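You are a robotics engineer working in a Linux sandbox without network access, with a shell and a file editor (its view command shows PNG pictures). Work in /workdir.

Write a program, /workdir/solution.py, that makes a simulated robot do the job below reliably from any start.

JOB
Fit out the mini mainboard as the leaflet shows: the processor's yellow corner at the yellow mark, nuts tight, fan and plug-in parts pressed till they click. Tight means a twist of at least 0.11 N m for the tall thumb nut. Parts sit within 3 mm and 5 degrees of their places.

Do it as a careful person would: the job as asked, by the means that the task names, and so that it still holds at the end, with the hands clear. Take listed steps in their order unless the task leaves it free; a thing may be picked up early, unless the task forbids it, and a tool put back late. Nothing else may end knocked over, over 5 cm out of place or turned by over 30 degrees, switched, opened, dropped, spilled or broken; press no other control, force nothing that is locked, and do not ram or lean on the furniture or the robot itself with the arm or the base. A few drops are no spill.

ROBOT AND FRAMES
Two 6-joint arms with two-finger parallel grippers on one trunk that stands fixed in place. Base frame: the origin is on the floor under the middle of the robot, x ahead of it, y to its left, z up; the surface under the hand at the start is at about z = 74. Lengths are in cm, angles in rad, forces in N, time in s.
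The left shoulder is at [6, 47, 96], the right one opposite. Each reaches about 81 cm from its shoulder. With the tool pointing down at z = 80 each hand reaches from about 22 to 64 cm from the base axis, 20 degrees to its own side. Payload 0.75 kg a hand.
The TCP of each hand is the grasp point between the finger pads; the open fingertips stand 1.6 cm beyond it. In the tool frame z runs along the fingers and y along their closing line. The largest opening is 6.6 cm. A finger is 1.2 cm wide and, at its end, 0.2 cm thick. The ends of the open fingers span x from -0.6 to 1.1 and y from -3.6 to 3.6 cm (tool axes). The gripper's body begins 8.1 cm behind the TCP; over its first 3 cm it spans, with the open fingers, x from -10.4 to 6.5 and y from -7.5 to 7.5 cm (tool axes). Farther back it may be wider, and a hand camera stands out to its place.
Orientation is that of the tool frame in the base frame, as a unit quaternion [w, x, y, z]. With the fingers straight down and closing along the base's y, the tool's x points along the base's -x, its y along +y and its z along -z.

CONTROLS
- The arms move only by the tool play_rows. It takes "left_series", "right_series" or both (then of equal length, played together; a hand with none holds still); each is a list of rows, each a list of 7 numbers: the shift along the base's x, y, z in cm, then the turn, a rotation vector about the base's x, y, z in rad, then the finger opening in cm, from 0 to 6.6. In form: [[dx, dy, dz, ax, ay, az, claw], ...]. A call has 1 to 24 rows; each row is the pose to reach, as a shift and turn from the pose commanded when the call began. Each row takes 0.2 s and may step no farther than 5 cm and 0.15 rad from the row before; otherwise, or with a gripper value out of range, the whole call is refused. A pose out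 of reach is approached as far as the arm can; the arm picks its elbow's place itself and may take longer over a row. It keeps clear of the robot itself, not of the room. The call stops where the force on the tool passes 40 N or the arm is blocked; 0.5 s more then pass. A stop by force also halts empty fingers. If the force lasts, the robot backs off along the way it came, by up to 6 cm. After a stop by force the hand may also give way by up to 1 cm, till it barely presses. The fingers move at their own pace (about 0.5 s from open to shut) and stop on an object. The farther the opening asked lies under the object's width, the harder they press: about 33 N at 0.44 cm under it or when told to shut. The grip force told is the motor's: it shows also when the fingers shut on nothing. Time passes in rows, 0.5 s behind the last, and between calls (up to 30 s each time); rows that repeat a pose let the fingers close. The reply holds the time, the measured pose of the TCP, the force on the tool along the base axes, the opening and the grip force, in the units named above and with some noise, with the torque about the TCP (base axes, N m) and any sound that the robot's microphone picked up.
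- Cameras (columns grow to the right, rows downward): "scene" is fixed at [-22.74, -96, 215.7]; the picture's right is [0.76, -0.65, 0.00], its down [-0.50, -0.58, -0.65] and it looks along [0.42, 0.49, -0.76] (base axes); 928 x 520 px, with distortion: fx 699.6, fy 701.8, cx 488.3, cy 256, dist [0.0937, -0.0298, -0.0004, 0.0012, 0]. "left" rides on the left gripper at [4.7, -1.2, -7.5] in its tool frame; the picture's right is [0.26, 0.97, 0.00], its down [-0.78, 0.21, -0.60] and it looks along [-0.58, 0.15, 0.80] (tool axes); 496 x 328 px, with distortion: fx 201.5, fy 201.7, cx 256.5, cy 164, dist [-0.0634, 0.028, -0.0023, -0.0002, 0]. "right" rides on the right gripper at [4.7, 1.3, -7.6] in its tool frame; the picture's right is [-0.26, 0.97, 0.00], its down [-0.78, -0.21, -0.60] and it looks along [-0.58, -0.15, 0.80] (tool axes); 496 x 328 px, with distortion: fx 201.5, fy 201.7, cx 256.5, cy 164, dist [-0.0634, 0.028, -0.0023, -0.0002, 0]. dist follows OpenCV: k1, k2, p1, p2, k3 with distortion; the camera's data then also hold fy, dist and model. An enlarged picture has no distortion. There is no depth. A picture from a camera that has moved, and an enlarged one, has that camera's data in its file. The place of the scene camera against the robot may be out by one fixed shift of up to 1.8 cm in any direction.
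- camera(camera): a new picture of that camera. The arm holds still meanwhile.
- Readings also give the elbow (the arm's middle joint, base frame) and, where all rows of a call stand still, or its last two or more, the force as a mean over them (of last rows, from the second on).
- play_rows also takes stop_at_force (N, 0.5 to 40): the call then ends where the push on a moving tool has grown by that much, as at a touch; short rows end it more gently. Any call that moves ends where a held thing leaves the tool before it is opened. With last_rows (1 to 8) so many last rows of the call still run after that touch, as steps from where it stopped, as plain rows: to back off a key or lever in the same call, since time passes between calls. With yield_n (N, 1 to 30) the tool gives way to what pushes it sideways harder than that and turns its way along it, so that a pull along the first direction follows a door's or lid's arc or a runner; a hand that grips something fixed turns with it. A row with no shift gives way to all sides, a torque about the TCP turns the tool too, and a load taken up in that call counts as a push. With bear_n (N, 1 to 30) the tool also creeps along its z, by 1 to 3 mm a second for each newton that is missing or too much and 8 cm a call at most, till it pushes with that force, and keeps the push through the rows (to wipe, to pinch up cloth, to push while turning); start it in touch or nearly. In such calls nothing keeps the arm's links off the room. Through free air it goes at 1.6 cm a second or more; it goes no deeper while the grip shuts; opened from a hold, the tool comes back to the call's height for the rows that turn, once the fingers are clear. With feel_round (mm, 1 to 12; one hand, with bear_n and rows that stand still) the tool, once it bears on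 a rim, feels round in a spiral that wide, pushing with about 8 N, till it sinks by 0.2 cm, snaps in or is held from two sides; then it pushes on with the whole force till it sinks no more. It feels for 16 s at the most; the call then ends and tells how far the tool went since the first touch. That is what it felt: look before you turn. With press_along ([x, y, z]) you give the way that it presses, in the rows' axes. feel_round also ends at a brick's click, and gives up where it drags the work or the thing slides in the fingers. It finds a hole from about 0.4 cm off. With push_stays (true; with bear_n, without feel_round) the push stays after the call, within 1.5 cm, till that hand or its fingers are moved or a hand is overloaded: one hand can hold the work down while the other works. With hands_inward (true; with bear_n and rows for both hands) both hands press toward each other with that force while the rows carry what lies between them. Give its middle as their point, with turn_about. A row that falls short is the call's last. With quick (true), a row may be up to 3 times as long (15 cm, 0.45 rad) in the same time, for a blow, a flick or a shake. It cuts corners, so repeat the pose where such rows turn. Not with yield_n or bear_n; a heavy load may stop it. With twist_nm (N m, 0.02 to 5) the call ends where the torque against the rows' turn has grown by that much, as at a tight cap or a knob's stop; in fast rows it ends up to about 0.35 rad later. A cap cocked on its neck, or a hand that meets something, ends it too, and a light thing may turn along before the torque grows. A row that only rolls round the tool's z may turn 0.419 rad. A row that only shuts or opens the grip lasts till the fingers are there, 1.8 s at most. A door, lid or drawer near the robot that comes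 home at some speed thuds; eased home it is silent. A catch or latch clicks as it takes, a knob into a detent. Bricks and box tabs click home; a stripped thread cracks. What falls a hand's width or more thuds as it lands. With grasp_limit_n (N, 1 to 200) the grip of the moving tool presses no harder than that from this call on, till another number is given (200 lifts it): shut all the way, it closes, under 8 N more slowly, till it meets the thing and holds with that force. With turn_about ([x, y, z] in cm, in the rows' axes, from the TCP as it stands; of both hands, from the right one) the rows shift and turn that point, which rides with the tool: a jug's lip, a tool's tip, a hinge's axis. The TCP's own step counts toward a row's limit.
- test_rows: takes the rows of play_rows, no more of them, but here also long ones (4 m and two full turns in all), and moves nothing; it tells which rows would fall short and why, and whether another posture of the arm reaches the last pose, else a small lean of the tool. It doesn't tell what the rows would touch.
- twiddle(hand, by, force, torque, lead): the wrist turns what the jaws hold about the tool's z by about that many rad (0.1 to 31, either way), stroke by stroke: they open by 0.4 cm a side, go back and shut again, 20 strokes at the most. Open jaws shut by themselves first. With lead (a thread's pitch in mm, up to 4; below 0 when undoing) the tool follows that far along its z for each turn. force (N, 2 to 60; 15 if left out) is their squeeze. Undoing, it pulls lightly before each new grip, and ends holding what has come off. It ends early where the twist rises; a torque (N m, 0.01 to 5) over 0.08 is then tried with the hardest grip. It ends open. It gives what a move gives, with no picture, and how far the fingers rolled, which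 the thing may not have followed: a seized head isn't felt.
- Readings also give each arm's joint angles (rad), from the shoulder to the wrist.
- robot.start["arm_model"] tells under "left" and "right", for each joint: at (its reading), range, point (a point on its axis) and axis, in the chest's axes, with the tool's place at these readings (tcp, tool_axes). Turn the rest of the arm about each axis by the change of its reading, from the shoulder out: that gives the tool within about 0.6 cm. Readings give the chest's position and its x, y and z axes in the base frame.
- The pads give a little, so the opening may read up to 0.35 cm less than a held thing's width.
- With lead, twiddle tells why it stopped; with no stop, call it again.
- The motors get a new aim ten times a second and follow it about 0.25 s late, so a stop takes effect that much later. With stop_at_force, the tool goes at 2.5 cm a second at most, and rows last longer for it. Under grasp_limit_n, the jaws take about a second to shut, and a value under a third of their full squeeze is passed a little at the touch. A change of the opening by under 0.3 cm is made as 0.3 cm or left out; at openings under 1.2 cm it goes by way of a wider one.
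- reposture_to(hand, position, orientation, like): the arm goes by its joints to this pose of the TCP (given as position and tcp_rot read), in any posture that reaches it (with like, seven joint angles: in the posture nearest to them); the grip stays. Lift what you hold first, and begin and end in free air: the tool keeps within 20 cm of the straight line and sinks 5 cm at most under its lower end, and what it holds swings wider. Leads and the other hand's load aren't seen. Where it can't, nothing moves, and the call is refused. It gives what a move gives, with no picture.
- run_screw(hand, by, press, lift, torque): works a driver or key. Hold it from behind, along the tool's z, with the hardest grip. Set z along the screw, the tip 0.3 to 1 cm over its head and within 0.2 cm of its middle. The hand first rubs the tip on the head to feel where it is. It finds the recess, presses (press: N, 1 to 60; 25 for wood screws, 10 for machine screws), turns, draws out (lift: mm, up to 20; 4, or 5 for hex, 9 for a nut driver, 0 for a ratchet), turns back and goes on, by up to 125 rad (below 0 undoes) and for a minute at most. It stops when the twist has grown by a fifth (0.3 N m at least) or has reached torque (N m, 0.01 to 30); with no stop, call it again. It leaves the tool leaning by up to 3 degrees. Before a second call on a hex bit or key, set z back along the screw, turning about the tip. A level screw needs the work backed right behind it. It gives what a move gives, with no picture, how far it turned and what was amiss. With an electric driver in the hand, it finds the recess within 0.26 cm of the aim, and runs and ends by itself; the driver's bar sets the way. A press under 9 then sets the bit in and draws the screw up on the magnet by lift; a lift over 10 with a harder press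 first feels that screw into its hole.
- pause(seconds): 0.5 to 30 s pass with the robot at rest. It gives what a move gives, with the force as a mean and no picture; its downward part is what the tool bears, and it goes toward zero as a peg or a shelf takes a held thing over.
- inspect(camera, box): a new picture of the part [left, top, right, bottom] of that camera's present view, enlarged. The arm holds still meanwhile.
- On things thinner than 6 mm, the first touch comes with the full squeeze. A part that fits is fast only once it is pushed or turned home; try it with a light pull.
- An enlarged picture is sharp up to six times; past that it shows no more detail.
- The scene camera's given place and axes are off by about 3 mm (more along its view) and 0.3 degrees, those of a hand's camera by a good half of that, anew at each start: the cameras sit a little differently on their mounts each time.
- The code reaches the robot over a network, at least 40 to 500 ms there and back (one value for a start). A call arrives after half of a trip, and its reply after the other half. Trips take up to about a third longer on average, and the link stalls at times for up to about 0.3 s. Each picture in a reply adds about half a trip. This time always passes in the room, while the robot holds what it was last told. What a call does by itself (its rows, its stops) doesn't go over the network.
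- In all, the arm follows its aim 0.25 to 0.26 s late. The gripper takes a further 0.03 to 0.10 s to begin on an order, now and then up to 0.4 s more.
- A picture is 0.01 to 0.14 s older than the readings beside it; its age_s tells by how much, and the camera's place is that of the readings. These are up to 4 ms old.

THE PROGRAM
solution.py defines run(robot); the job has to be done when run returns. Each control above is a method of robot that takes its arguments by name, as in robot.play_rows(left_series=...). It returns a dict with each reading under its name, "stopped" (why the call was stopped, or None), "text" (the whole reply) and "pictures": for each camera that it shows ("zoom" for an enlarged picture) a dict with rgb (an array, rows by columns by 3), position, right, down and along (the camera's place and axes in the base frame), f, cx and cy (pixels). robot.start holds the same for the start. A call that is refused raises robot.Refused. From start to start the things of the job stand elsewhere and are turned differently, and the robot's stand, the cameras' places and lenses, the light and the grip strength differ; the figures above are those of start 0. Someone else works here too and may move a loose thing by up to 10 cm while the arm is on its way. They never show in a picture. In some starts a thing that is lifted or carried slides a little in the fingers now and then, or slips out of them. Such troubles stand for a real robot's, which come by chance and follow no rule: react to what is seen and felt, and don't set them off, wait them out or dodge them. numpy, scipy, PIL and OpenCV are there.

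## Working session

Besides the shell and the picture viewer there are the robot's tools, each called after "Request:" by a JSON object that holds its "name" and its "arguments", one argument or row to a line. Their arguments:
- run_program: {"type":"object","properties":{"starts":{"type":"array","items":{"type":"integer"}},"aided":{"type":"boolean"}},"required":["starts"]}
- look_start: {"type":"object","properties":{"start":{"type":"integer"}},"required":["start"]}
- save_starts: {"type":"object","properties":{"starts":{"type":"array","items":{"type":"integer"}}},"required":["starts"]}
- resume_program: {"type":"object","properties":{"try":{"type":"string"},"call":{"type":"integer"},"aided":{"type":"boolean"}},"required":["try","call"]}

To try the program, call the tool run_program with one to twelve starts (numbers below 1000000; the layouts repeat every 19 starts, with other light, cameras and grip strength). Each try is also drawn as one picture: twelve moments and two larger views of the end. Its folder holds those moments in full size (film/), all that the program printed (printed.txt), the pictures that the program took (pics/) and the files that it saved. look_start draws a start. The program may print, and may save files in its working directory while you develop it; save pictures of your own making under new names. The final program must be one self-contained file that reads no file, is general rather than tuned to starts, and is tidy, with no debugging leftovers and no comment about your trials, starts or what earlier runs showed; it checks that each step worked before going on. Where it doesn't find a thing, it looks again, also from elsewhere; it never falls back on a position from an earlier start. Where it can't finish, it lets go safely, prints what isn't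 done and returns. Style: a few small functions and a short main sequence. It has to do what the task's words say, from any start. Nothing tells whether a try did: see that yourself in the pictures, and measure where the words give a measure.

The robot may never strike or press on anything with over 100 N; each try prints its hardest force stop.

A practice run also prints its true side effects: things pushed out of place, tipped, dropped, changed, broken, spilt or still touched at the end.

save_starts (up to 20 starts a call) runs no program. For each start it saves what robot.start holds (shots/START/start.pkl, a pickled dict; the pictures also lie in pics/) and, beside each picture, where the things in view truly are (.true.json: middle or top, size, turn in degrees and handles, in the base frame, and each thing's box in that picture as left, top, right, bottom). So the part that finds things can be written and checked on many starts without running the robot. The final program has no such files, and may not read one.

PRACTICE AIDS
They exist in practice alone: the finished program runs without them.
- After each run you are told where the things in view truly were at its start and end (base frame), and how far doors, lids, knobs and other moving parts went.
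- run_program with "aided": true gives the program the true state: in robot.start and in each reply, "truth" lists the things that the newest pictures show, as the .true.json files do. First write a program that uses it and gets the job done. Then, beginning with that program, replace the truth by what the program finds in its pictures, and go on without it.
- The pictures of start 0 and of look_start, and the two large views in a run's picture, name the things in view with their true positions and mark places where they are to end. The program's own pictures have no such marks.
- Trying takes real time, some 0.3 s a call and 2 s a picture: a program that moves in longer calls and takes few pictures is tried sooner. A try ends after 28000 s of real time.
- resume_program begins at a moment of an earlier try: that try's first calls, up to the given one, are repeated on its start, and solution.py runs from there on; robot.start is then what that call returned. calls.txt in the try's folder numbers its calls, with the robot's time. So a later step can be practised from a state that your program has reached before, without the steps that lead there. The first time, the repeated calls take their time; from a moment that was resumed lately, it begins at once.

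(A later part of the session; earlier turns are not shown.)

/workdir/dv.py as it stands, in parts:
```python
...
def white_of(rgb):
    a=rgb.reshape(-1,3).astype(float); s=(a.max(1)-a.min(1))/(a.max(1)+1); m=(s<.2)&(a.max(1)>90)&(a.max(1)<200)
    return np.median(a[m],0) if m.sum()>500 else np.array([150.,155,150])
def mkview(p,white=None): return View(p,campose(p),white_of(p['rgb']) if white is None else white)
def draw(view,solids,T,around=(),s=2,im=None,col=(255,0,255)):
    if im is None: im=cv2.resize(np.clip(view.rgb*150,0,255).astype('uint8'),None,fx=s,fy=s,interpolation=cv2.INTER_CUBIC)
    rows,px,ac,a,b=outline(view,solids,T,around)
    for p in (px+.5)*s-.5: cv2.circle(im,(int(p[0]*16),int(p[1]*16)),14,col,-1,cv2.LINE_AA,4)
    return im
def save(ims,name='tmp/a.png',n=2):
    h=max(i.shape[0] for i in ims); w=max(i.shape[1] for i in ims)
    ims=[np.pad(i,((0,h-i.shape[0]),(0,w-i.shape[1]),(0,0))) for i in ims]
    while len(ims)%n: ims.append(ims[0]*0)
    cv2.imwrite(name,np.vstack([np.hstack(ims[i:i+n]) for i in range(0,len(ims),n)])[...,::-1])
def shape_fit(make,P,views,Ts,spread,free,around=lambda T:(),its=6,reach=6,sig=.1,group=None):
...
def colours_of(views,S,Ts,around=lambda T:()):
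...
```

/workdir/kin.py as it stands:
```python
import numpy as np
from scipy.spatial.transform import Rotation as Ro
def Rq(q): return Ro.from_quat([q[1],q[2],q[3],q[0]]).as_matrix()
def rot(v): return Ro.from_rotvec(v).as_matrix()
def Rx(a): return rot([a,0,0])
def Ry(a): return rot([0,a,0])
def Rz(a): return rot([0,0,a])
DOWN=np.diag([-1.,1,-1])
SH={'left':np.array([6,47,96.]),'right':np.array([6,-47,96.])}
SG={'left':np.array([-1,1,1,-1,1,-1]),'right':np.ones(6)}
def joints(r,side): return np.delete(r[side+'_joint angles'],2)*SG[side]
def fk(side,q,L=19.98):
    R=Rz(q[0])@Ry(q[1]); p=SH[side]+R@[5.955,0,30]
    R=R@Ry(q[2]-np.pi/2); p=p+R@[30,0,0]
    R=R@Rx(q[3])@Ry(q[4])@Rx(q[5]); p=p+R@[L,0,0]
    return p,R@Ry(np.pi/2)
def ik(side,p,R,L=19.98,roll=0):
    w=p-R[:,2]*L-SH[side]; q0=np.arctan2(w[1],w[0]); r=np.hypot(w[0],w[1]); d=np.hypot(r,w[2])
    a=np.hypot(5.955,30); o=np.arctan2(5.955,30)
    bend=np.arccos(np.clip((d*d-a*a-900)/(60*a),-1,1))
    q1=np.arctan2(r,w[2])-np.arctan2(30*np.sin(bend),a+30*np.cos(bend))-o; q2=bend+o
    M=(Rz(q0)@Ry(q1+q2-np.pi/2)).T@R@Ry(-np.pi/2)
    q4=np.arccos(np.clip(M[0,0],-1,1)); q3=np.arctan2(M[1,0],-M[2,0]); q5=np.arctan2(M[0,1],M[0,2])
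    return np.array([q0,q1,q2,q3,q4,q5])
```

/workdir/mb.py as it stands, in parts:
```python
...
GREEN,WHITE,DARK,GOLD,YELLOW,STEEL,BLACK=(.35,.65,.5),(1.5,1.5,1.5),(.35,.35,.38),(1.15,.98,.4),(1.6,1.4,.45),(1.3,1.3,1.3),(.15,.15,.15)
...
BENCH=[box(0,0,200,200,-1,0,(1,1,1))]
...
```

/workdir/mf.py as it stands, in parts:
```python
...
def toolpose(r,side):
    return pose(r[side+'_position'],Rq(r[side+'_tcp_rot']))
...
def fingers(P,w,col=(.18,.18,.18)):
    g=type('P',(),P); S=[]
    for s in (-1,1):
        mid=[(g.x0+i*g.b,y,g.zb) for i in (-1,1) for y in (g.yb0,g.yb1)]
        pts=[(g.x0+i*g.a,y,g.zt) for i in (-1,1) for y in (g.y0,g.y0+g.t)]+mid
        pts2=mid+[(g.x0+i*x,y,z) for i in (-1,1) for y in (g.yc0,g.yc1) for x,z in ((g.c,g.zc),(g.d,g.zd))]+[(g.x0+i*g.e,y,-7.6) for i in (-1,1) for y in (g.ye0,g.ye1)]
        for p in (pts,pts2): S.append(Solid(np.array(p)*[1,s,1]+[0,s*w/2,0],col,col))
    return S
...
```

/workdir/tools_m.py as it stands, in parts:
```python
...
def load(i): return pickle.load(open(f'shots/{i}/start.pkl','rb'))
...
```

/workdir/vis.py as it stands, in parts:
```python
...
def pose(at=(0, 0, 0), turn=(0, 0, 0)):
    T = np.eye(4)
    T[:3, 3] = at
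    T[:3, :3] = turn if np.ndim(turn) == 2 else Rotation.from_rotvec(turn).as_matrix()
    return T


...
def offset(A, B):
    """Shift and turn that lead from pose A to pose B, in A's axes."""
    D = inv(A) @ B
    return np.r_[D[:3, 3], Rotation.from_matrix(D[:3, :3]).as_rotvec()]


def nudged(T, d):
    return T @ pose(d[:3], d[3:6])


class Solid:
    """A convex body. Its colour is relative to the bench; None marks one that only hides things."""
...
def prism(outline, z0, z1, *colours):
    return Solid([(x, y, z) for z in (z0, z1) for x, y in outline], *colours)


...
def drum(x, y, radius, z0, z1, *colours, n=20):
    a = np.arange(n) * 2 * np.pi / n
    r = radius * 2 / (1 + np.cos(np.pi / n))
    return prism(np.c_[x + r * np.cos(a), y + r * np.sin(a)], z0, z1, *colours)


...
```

View /workdir/tmp/a.png

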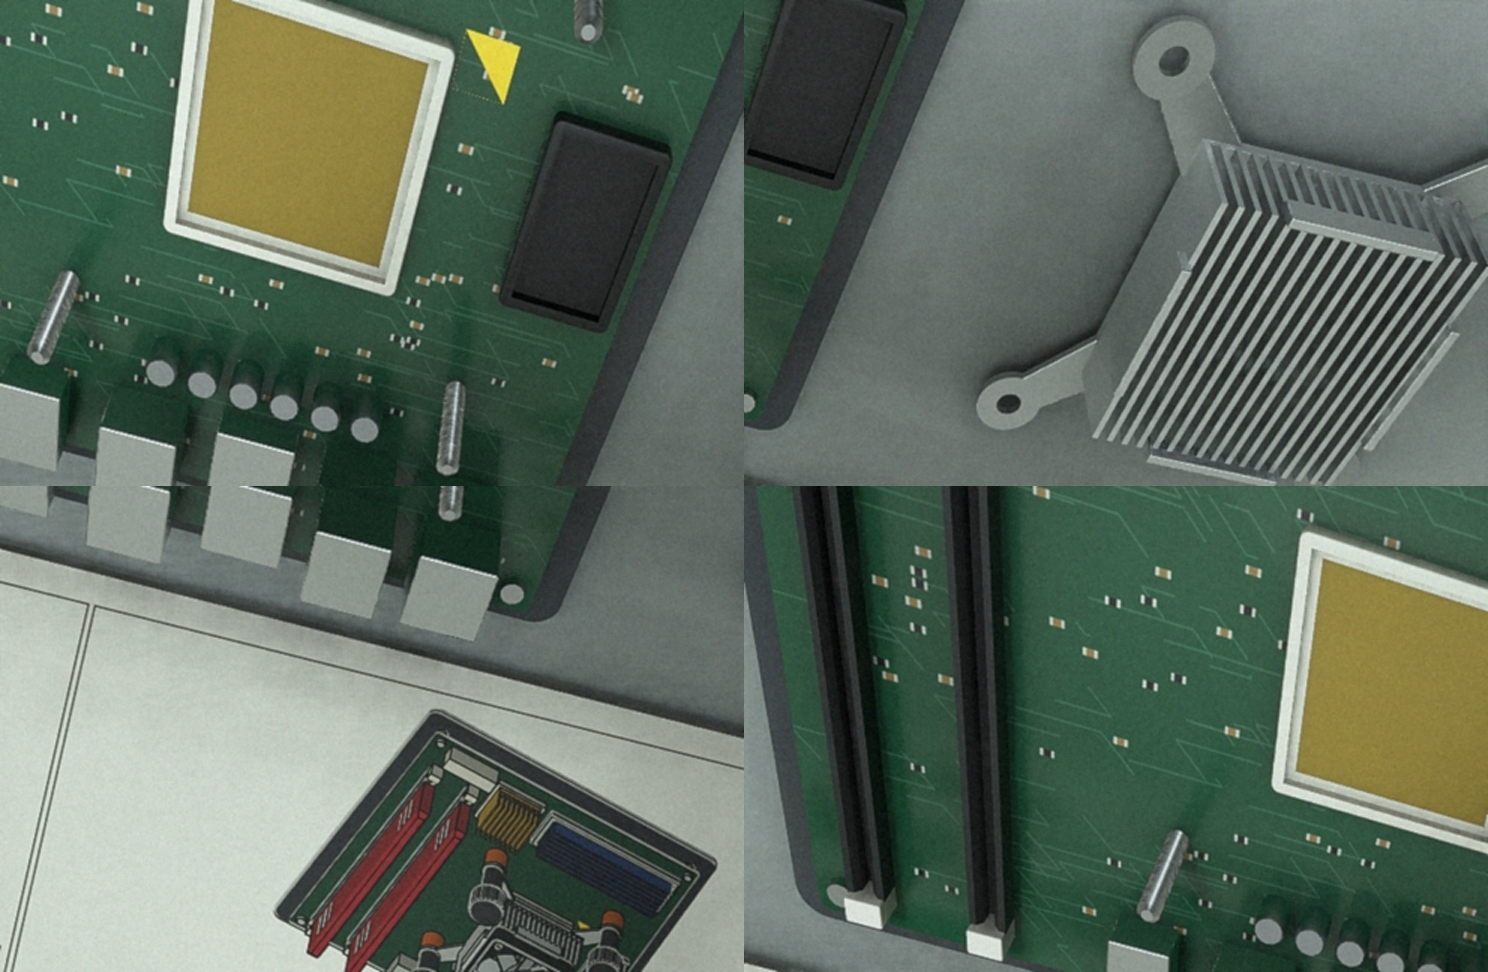

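View /workdir/tmp/b.png

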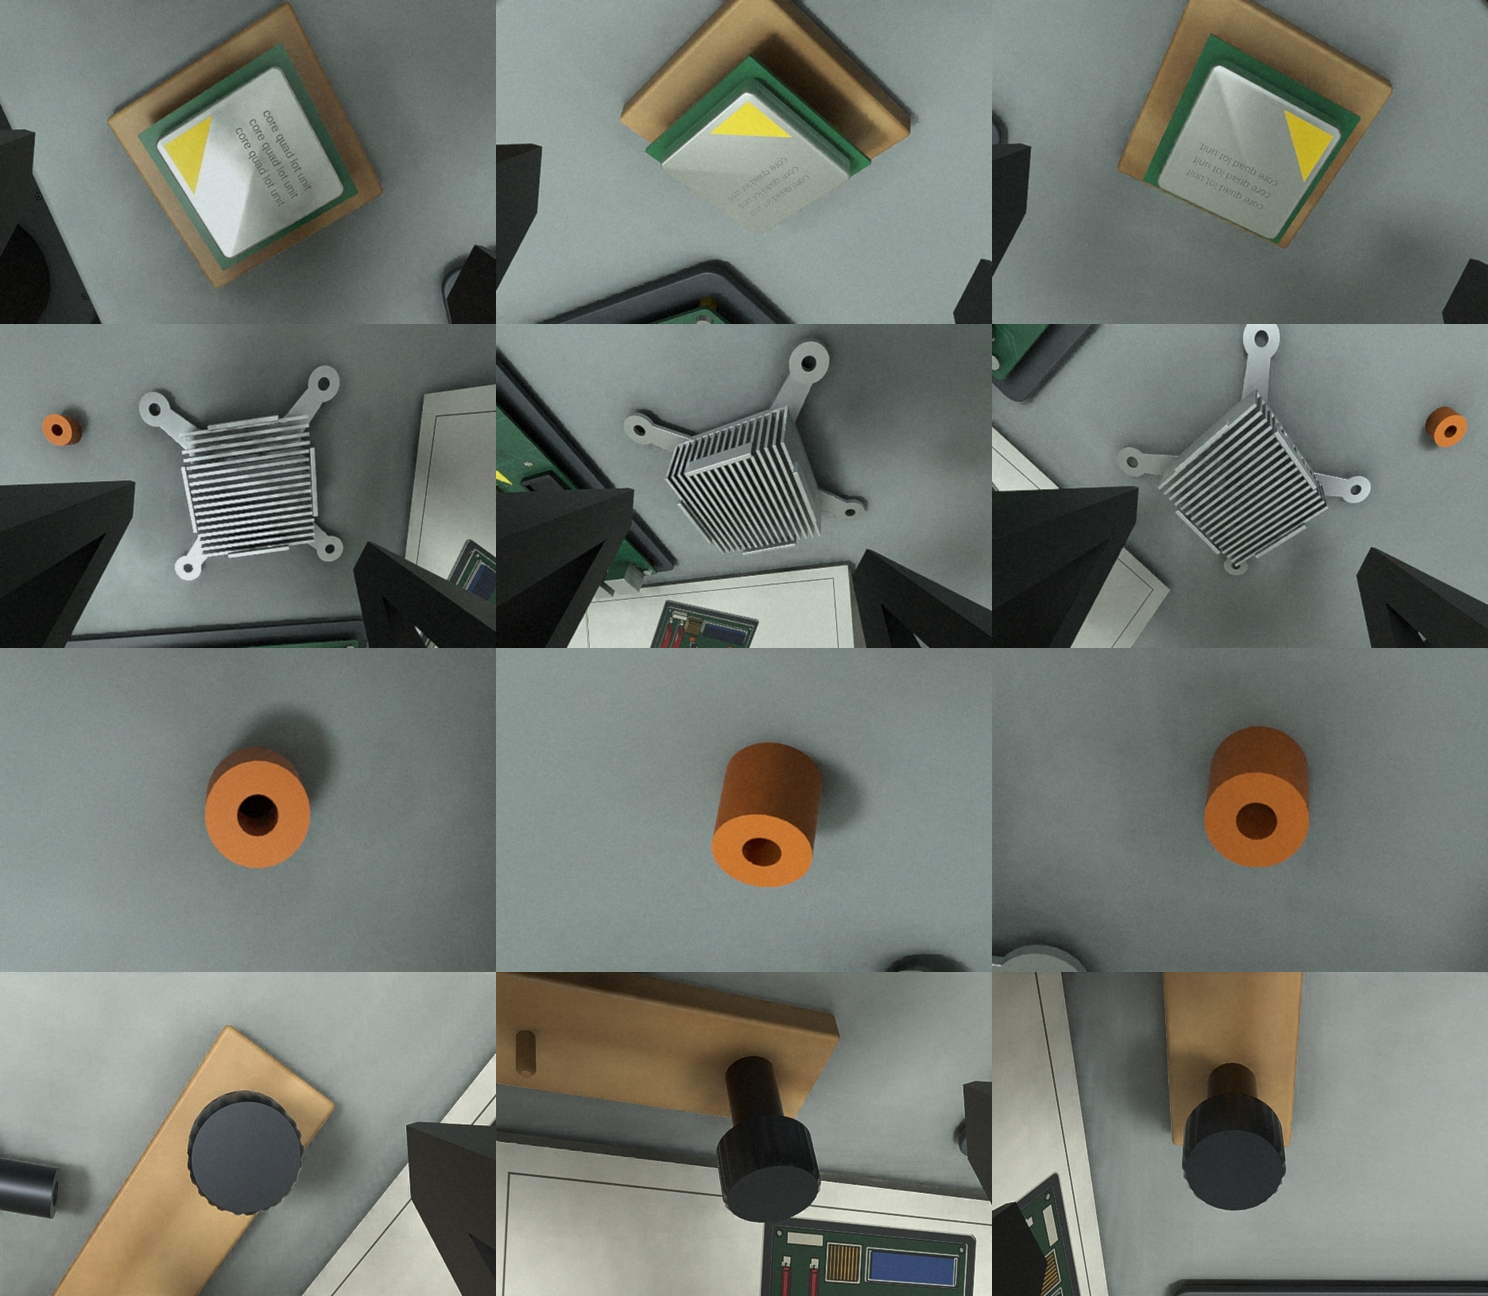

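View /workdir/tmp/c.png

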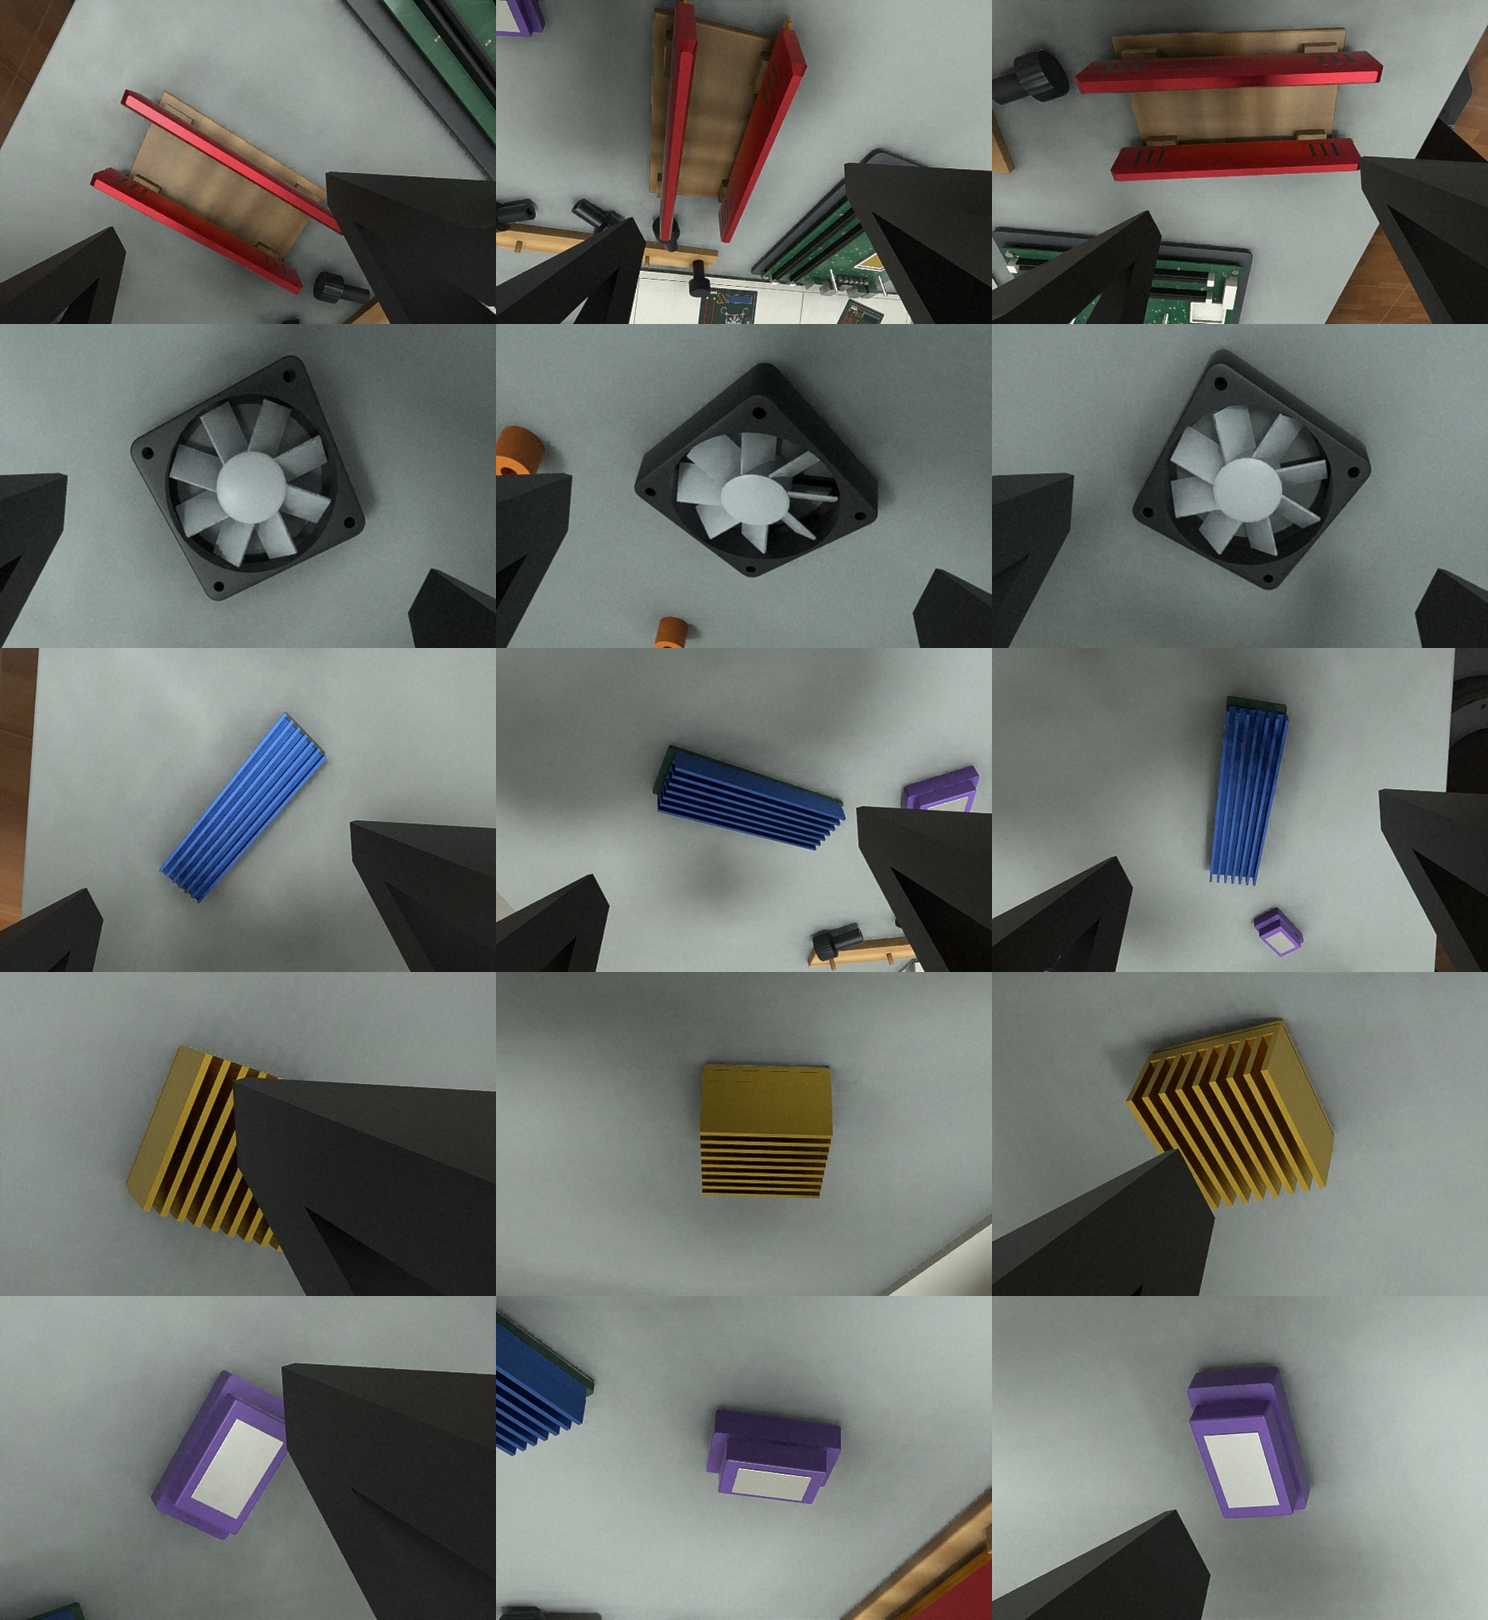

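```bash
cd /workdir && cat > mp.py <<'EOF'
from mf import *
import sys
def G(P): return type('P',(),P)
PURPLE,BLUE,RED,ORANGE,WOOD,ALU=(.7,.45,1.),(.25,.45,.9),(1.,.2,.25),(1.4,.75,.35),(1.1,.85,.55),(1.2,1.2,1.2)
def processor(P):
    g=G(P); return [box(0,0,g.h,g.h,0,g.z1,GREEN),box(0,0,g.l,g.l,g.z1,g.z2,(1.2,1.2,1.2),cut=.1),prism([(-g.t,-g.t),(-g.t+g.tl,-g.t),(-g.t,-g.t+g.tl)],g.z2,g.z2+.005,YELLOW),
      box(0,0,g.s,g.s,-1.4,g.sz,WOOD),box(0,0,1.,1.,g.sz,0,WOOD)]
def cooler(P):
    g=G(P); S=[box(0,0,g.bx,g.by,g.b0,g.b1,(.4,.4,.4),(.8,.8,.8))]
    S+=[box(x,0,g.ft,g.by,g.b1,g.fz,ALU,(.6,.6,.6)) for x in np.linspace(-g.fx,g.fx,14)]
    for s in (-1,1): S+=[box(s*g.t,0,g.tw,g.tl,g.t0,g.tz,ALU,(.6,.6,.6)),box(0,s*g.t,g.tl,g.tw,g.t0,g.tz,ALU,(.6,.6,.6))]
    for i in (-1,1):
      for j in (-1,1):
        S+=[drum(i*g.e,j*g.e,g.r,g.e0,g.e1,ALU),drum(i*g.e,j*g.e,g.hr,g.e1,g.e1+.005,(.35,.35,.35),n=12),prism([(i*(a+s*g.w),j*(a-s*g.w)) for a in (2.,3.45) for s in (-1,1)],g.e0,g.e1-.001,ALU)]
    return S
def spacer(P):
    g=G(P); return [drum(0,0,g.r,0,g.z,ORANGE,(.8,.35,.15)),drum(0,0,g.hr,g.z,g.z+.005,(.4,.15,.08),n=12)]
def nut(P):
    g=G(P); return [drum(0,0,g.sr,0,g.z1,(.2,.2,.2),(.2,.2,.2)),drum(0,0,g.r,g.z1,g.z2,(.35,.35,.38),(.2,.2,.2))]
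def memory(P):
    g=G(P); return [box(0,0,g.w,g.l,g.z0,g.z,RED,(.7,.1,.1)),box(0,0,g.pw,g.pl,0,g.z0,GOLD)]
def fan(P):
    g=G(P); return [box(0,0,g.h,g.h,0,g.z,(.4,.4,.42),(.22,.22,.22),cut=g.c),drum(0,0,g.r,g.z,g.z+.005,None),drum(0,0,g.hub,g.z,g.hz,(1.3,1.3,1.3))]
def drive(P):
    g=G(P); return [box(0,0,g.l,g.w,0,g.z0,(.2,.3,.22)),box(g.x,0,g.fl,g.fw,g.z0,g.z,BLUE)]
def sink(P):
    g=G(P); return [box(0,0,g.h,g.h,0,g.z0,(.3,.2,.05),(.7,.6,.2))]+[box(x,0,g.ft,g.fl,g.z0,g.z,(1.1,.9,.35),(.6,.5,.15)) for x in np.linspace(-g.fx,g.fx,8)]
def radio(P):
    g=G(P); return [box(0,0,g.w,g.l,0,g.z0,PURPLE),box(g.x,g.y,g.uw,g.ul,g.z0,g.z,PURPLE),box(g.x,g.ly,g.lw,g.ll,g.z,g.z+.005,(1.3,1.3,1.3))]
M={'processor':(processor,dict(h=1.875,z1=.2,l=1.6,z2=.6,t=1.5,tl=1.3,s=2.5,sz=-1.),[]),
'low cooler':(cooler,dict(bx=2.7,by=2.7,b0=0.,b1=.7,ft=.06,fx=2.64,fz=2.7,t=2.65,tw=.08,tl=1.3,t0=2.4,tz=3.,e=3.75,r=.7,hr=.25,e0=.46,e1=.66,w=.35),['e']),
'orange spacer':(spacer,dict(r=.6,z=1.2,hr=.23),[]),
'tall thumb nut':(nut,dict(sr=.5,z1=2.1,r=1.,z2=3.3),[]),
'red memory module':(memory,dict(w=.35,l=6.65,z0=.5,z=3.3,pw=.07,pl=6.65),[]),
'small fan':(fan,dict(h=2.5,z=1.2,c=.25,r=2.4,hub=.85,hz=1.22),[]),
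'blue drive':(drive,dict(l=4.,w=1.1,z0=.3,x=0.,fl=3.7,fw=1.05,z=1.2),[]),
'gold heat sink':(sink,dict(h=1.3,z0=.4,ft=.05,fl=1.3,fx=1.25,z=1.7),[]),
'purple radio module':(radio,dict(w=.8,l=1.4,z0=.6,x=0.,y=0.,uw=.7,ul=1.1,z=1.3,ly=0.,lw=.5,ll=.85),[])}
def gather(name):
    out=[]
    for t,z,side,r,pic in pickle.load(open('runs/010_start5/data.pkl','rb')):
        if t['name']==name:
            v=mkview(z,white_of(pic['rgb'])); v.covers=[([Solid(s.corners*[1.1,1,1]+[0,0,.15]) for s in fingers(pickle.load(open('tmp/pf.pkl','rb')),6.5)],toolpose(r,side))]
            out.append((t,v,True))
    for st in (8,15,18):
        Zs=pickle.load(open(f'runs/006_start{st}/zooms.pkl','rb'))
        for t,z in Zs[5:]:
            if t['name']==name and t['tilt']==0: out.append((t,mkview(z,white_of(Zs[-1][1]['rgb'])),False))
    return out
if __name__=='__main__':
  for name in M:
    if not any(a in name for a in sys.argv[1:]): continue
    make,P,fixed=M[name]; V=[];Ts=[]
    for t,v,hand in gather(name)[:8]:
        T0=pose([*t['centre'][:2],t['foot_top_z'][0]],Z*np.radians(t['yaw'])); ar=[(BENCH,pose([0,0,73.9]))]
        best=(0,-1)
        rng=np.random.default_rng(0)
        for k in range(12 if hand else 2):
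            T1=nudged(T0,np.r_[rng.normal(size=2)*(1.2 if hand else .5),0,0,0,0])
            ar=[(BENCH,T1@pose([0,0,73.5-t['foot_top_z'][0]]))]
            T,sh,_=fit(make(P),T1,np.array([.6,.6,.4,.04,.04,.05] if hand else [.6,.6,.1,.003,.003,.01]),[v],ar,rounds=5)
            if sh>best[1]: best=(T,sh)
        print(name,hand,round(best[1],2),offset(T0,best[0]).round(2))
        if best[1]>.3: V.append(v); Ts.append(best[0])
    dz=73.9-t['foot_top_z'][0]; around=lambda T:[(BENCH,T@pose([0,0,dz]))]
    P,Ts=shape_fit(make,P,V,Ts,np.array([.1,.1,.03,.01,.01,.01]),[k for k in P if k not in fixed],around,reach=8,its=6)
    colours_of(V,make(P),Ts)
    ims=[cv2.resize(draw(v,make(P),T,around(T),1),(496,324)) for v,T in list(zip(V,Ts))[:6]]
    save(ims,f'tmp/m_{name.split()[-1]}.png',3); pickle.dump((P,V,Ts),open(f'tmp/m_{name}.pkl','wb'))
EOF
python3 mp.py processor cooler spacer nut && python3 -c "
import cv2,numpy as np
cv2.imwrite('tmp/a.png',np.vstack([cv2.imread(f'tmp/m_{n}.png')[:324] for n in ('processor','cooler','spacer','nut')]))"
```

```text
processor True 0.63 [ 0.09 -0.02 -0.48 -0.05  0.05 -0.01]
processor True 0.52 [ 0.17  0.36 -0.51 -0.   -0.   -0.  ]
processor True 0.65 [-0.04 -0.22 -0.24 -0.01  0.03 -0.  ]
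processor False 0.52 [ 1.66 -1.61  0.04  0.    0.    0.  ]
processor False 0.36 [0.36 1.02 0.08 0.   0.   0.  ]
processor False 0.53 [ 1.27 -0.8  -0.07 -0.    0.    0.01]
inl 0.81 h=1.880 z1=0.103 l=1.576 z2=0.560 t=1.417 tl=1.281 s=2.497 sz=-0.903
(0.35, 0.65, 0.5) 6 [0.39 0.62 0.46] [0.11 0.08 0.1 ]
(0.77, 0.6, 0.39) 4 [0.61 0.51 0.4 ] [0.07 0.05 0.05]
(0.84, 0.84, 0.84) 6 [0.5  0.62 0.52] [0.07 0.03 0.05]
(1.1, 0.85, 0.55) 6 [0.99 0.76 0.52] [0.11 0.09 0.08]
(1.2, 1.2, 1.2) 6 [1.16 1.13 1.1 ] [0.19 0.17 0.18]
(1.6, 1.4, 0.45) 6 [1.54 1.36 0.58] [0.11 0.07 0.14]
(0.25, 0.46, 0.35) 3 [0.47 0.54 0.36] [0.08 0.05 0.04]
(0.77, 0.6, 0.38) 2 [0.58 0.46 0.34] [0.11 0.09 0.08]
(0.24, 0.45, 0.35) 1 [0.24 0.37 0.25] [0. 0. 0.]
low cooler True 0.56 [-0.01  0.07 -0.33 -0.01 -0.01 -0.02]
low cooler True 0.44 [-0.16  0.19 -0.24 -0.01  0.01 -0.01]
low cooler True 0.54 [-0.04 -0.23 -0.3  -0.01 -0.02 -0.01]
low cooler False 0.16 [-1.08 -0.38 -0.02 -0.   -0.    0.  ]
low cooler False 0.31 [ 0.85  1.34 -0.09 -0.    0.    0.  ]
low cooler False 0.35 [-0.28 -1.38 -0.11 -0.    0.   -0.  ]
inl 0.49 bx=2.752 by=2.568 b0=-0.043? b1=0.708 ft=0.066 fx=2.606 fz=2.730 t=2.645 tw=0.087 tl=1.383 t0=2.400? tz=3.022 r=0.688 hr=0.255 e0=0.554? e1=0.597 w=0.340
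(0.35, 0.35, 0.35) 5 [0.43 0.44 0.43] [0.14 0.13 0.13]
(0.4, 0.4, 0.4) 5 [0.65 0.62 0.63] [0.03 0.04 0.04]
(0.6, 0.6, 0.6) 5 [0.69 0.68 0.68] [0.04 0.04 0.04]
(0.61, 0.61, 0.61) 1 [0.8  0.79 0.8 ] [0. 0. 0.]
(1.2, 1.2, 1.2) 5 [0.94 0.93 0.93] [0.1  0.1  0.11]
(0.8, 0.8, 0.8) 4 [0.63 0.64 0.65] [0.17 0.17 0.17]
(0.84, 0.84, 0.84) 2 [0.68 0.69 0.69] [0.01 0.01 0.01]
orange spacer True 0.85 [-0.13 -0.08  0.24  0.   -0.01  0.01]
orange spacer True 0.94 [-0.19 -0.27 -0.    0.02  0.    0.  ]
orange spacer True 0.86 [ 0.35 -0.1   0.13 -0.    0.    0.01]
orange spacer False 0.83 [ 2.33 -0.73  0.01 -0.    0.   -0.  ]
orange spacer False 0.92 [-1.09  2.04  0.01  0.   -0.   -0.  ]
orange spacer False 0.04 [ 1.61 -0.72 -0.01  0.    0.    0.  ]
orange spacer False 0.83 [ 2.24  0.01  0.   -0.   -0.   -0.  ]
orange spacer False 0.68 [-1.   -0.41  0.13  0.    0.    0.  ]
inl 0.95 r=0.609 z=1.192 hr=0.238
(0.4, 0.15, 0.08) 7 [0.47 0.19 0.04] [0.12 0.05 0.02]
(0.8, 0.35, 0.15) 7 [0.7  0.42 0.24] [0.06 0.06 0.08]
(1.4, 0.75, 0.35) 7 [1.46 0.85 0.43] [0.1  0.08 0.08]
(0.81, 0.35, 0.15) 3 [0.75 0.44 0.26] [0.06 0.02 0.02]
(0.81, 0.36, 0.15) 2 [0.84 0.44 0.24] [0.04 0.02 0.  ]
tall thumb nut True 0.82 [ 0.15 -0.1  -0.7  -0.05  0.02 -0.01]
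tall thumb nut True 0.55 [-0.26 -0.29 -0.18 -0.06 -0.03 -0.  ]
tall thumb nut True 0.74 [ 0.04  0.17 -0.76 -0.   -0.09  0.01]
tall thumb nut False 0.65 [ 1.51  1.27  0.14 -0.    0.    0.  ]
tall thumb nut False 0.31 [ 1.15 -0.33  0.   -0.    0.   -0.  ]
inl 0.75 sr=0.541 z1=2.115? r=0.990 z2=3.330
(0.2, 0.2, 0.2) 5 [0.23 0.2  0.18] [0.06 0.07 0.08]
(0.2, 0.2, 0.21) 3 [0.3  0.3  0.31] [0.07 0.06 0.06]
(0.21, 0.21, 0.21) 3 [0.21 0.19 0.19] [0.1  0.11 0.1 ]
(0.35, 0.35, 0.38) 5 [0.33 0.34 0.38] [0.06 0.06 0.07]
```

View /workdir/tmp/a.png

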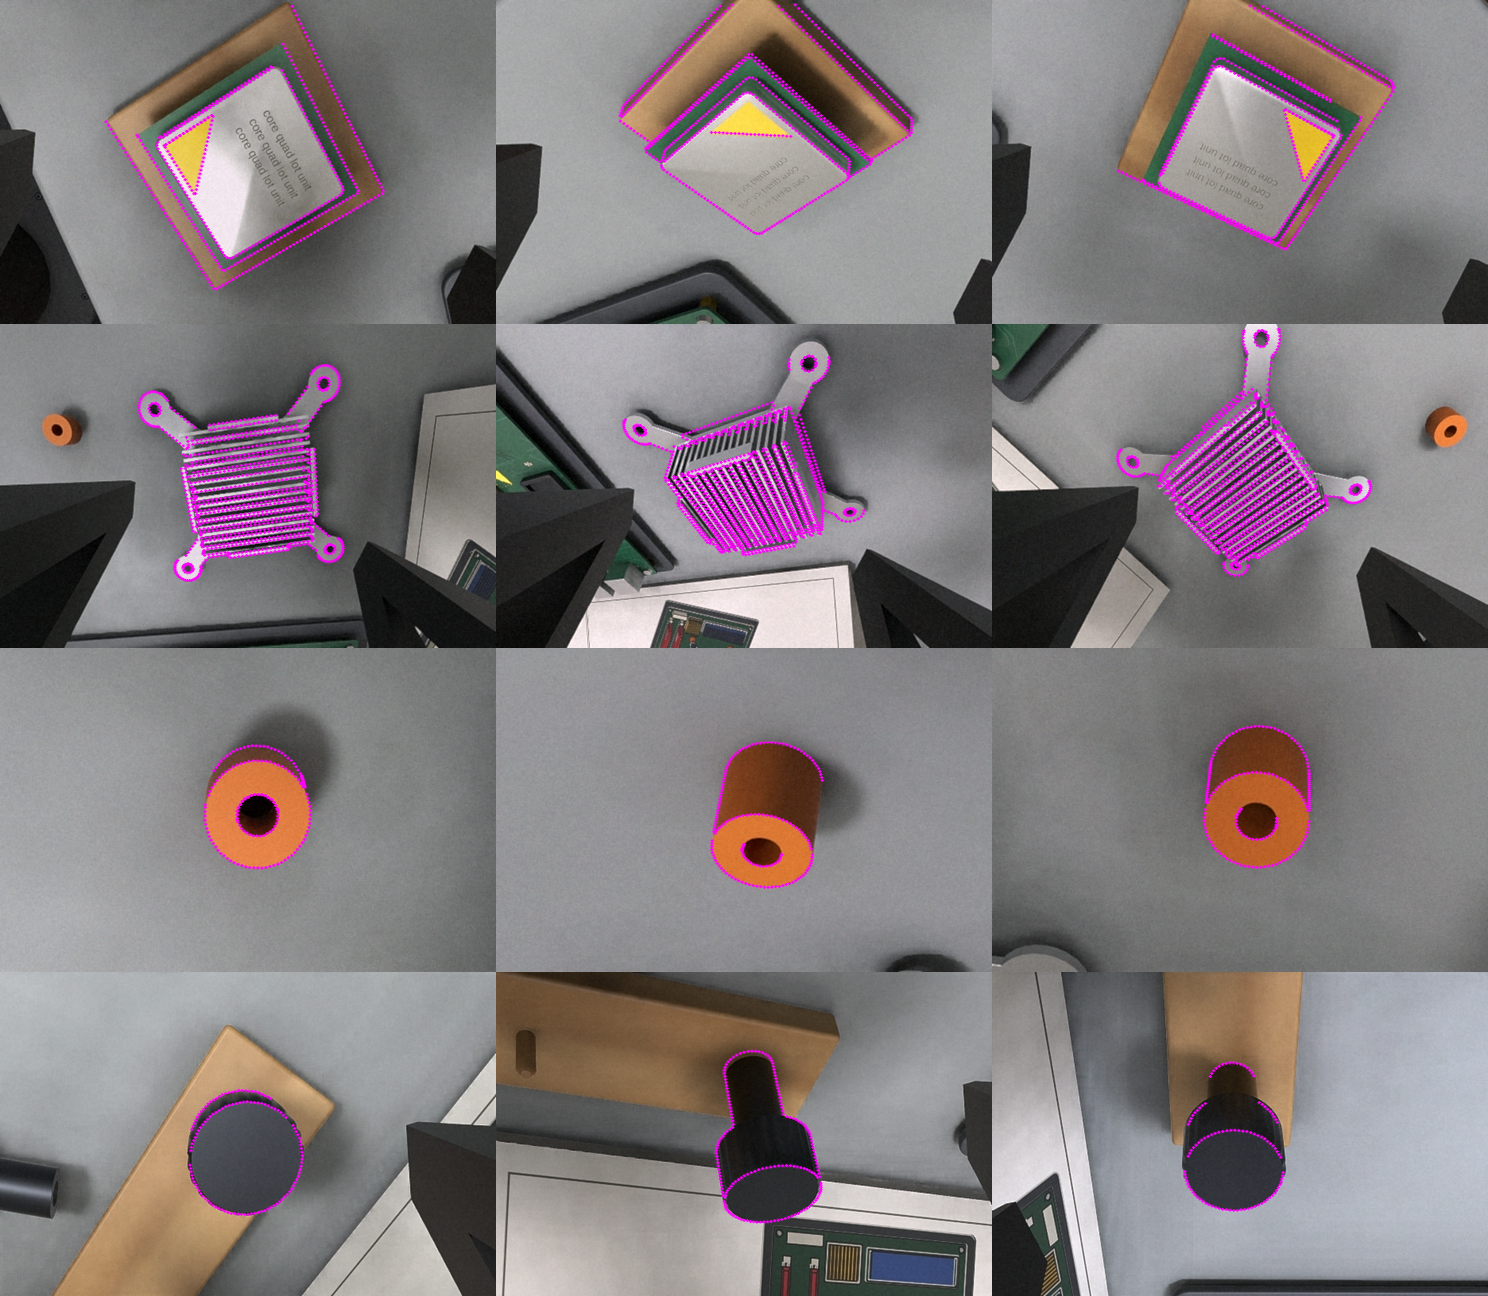

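```bash
cd /workdir && python3 mp.py memory fan drive sink radio | grep -v "^(.*) 1 " && python3 -c "
import cv2,numpy as np
cv2.imwrite('tmp/a.png',np.vstack([cv2.imread(f'tmp/m_{n}.png')[:324] for n in ('module','fan','drive','sink')]))"
```

```text
red memory module True 0.54 [ 0.33  0.29 -0.05  0.   -0.01 -0.02]
red memory module True 0.35 [-0.29  0.1  -0.57 -0.02  0.01  0.  ]
red memory module True 0.47 [ 0.02  0.15 -0.95  0.01  0.02 -0.02]
red memory module False 0.28 [ 2.28 -0.95  0.02  0.    0.   -0.  ]
red memory module False 0.27 [ 2.32 -0.97  0.02  0.    0.   -0.  ]
red memory module False 0.2 [ 1.44  0.1   0.07 -0.   -0.    0.  ]
red memory module False 0.23 [ 1.15  1.15  0.08  0.   -0.   -0.01]
red memory module False 0.29 [ 1.36 -0.4   0.   -0.    0.    0.01]
inl 0.76 w=0.209 l=6.752? z0=0.410? z=3.402? pw=0.055? pl=6.654?
(0.7, 0.1, 0.1) 2 [0.55 0.17 0.16] [0.09 0.07 0.08]
(1.0, 0.2, 0.25) 3 [1.09 0.31 0.37] [0.15 0.06 0.06]
(0.71, 0.1, 0.1) 2 [0.57 0.17 0.15] [0.01 0.06 0.06]
small fan True 1.0 [ 0.07  0.04 -0.34  0.    0.01 -0.01]
small fan True 0.86 [ 0.38  0.04 -0.38 -0.   -0.    0.  ]
small fan True 0.97 [-0.1   0.16 -0.46 -0.01  0.01 -0.01]
small fan False 0.81 [-1.63  0.96 -0.04  0.   -0.   -0.01]
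small fan False 0.82 [ 0.74  0.98  0.04  0.   -0.01  0.  ]
small fan False 0.73 [ 0.58 -1.39 -0.14 -0.    0.    0.  ]
inl 0.95 h=2.499 z=1.167 c=0.258 r=2.400? hub=0.855? hz=1.216?
(0.4, 0.4, 0.42) 6 [0.32 0.31 0.32] [0.06 0.06 0.06]
(1.3, 1.3, 1.3) 6 [1.19 1.19 1.22] [0.04 0.03 0.03]
(0.22, 0.22, 0.22) 5 [0.21 0.21 0.21] [0.08 0.08 0.08]
blue drive True 0.8 [ 0.38 -0.35 -0.    0.   -0.01  0.  ]
blue drive True 0.81 [-0.46  0.38 -1.02 -0.06  0.01  0.02]
blue drive True 0.9 [ 0.12 -0.25 -0.93  0.01 -0.   -0.  ]
blue drive False 0.28 [ 0.75  0.27  0.03  0.    0.   -0.  ]
blue drive False 0.17 [-1.28 -0.53  0.11  0.    0.    0.  ]
blue drive False 0.5 [ 1.3  -0.02  0.07 -0.   -0.    0.  ]
inl 0.85 l=3.984 w=1.074 z0=0.348? x=0.012 fl=3.716 fw=1.104 z=1.143?
(0.2, 0.3, 0.22) 4 [0.28 0.37 0.34] [0.16 0.17 0.21]
(0.25, 0.45, 0.9) 4 [0.28 0.46 0.86] [0.1  0.14 0.22]
(0.18, 0.32, 0.63) 3 [0.15 0.26 0.53] [0.12 0.12 0.14]
gold heat sink True 0.61 [ 0.04 -0.53 -1.35 -0.02  0.08 -0.04]
gold heat sink True 0.71 [-0.28  0.38 -0.13 -0.    0.08  0.01]
gold heat sink True 0.55 [ 0.49  0.35 -1.15  0.04  0.1   0.02]
gold heat sink False 0.01 [-1.24  1.34 -0.02 -0.   -0.    0.  ]
gold heat sink False 0.4 [ 0.16  1.15  0.16  0.   -0.    0.  ]
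gold heat sink False 0.38 [-0.32  1.11  0.    0.   -0.    0.01]
inl 0.71 h=1.284 z0=0.358 ft=0.070 fl=1.317 fx=1.236 z=1.646
(0.65, 0.54, 0.17) 2 [0.39 0.24 0.02] [0.02 0.01 0.01]
(0.66, 0.56, 0.18) 2 [0.79 0.71 0.54] [0.1  0.03 0.13]
(1.1, 0.9, 0.35) 5 [0.89 0.71 0.28] [0.19 0.16 0.07]
(0.6, 0.5, 0.15) 3 [0.63 0.5  0.18] [0.13 0.17 0.11]
(0.7, 0.6, 0.2) 3 [0.7  0.54 0.2 ] [0.02 0.06 0.08]
purple radio module True 0.74 [ 0.26  0.2  -0.13 -0.    0.    0.01]
purple radio module True 0.43 [-0.42 -0.7  -0.4   0.    0.01  0.  ]
purple radio module True 0.79 [ 0.   -0.06 -0.41  0.01 -0.01  0.01]
inl 0.79 w=0.807 l=1.427 z0=0.612 x=-0.014 y=-0.003 uw=0.708 ul=1.104 z=1.230 ly=-0.011 lw=0.508 ll=0.817
(0.49, 0.32, 0.7) 3 [0.38 0.29 0.52] [0.06 0.06 0.08]
(0.7, 0.45, 1.0) 3 [0.66 0.5  0.89] [0.08 0.06 0.11]
(1.3, 1.3, 1.3) 3 [1.28 1.25 1.24] [0.19 0.18 0.19]
```

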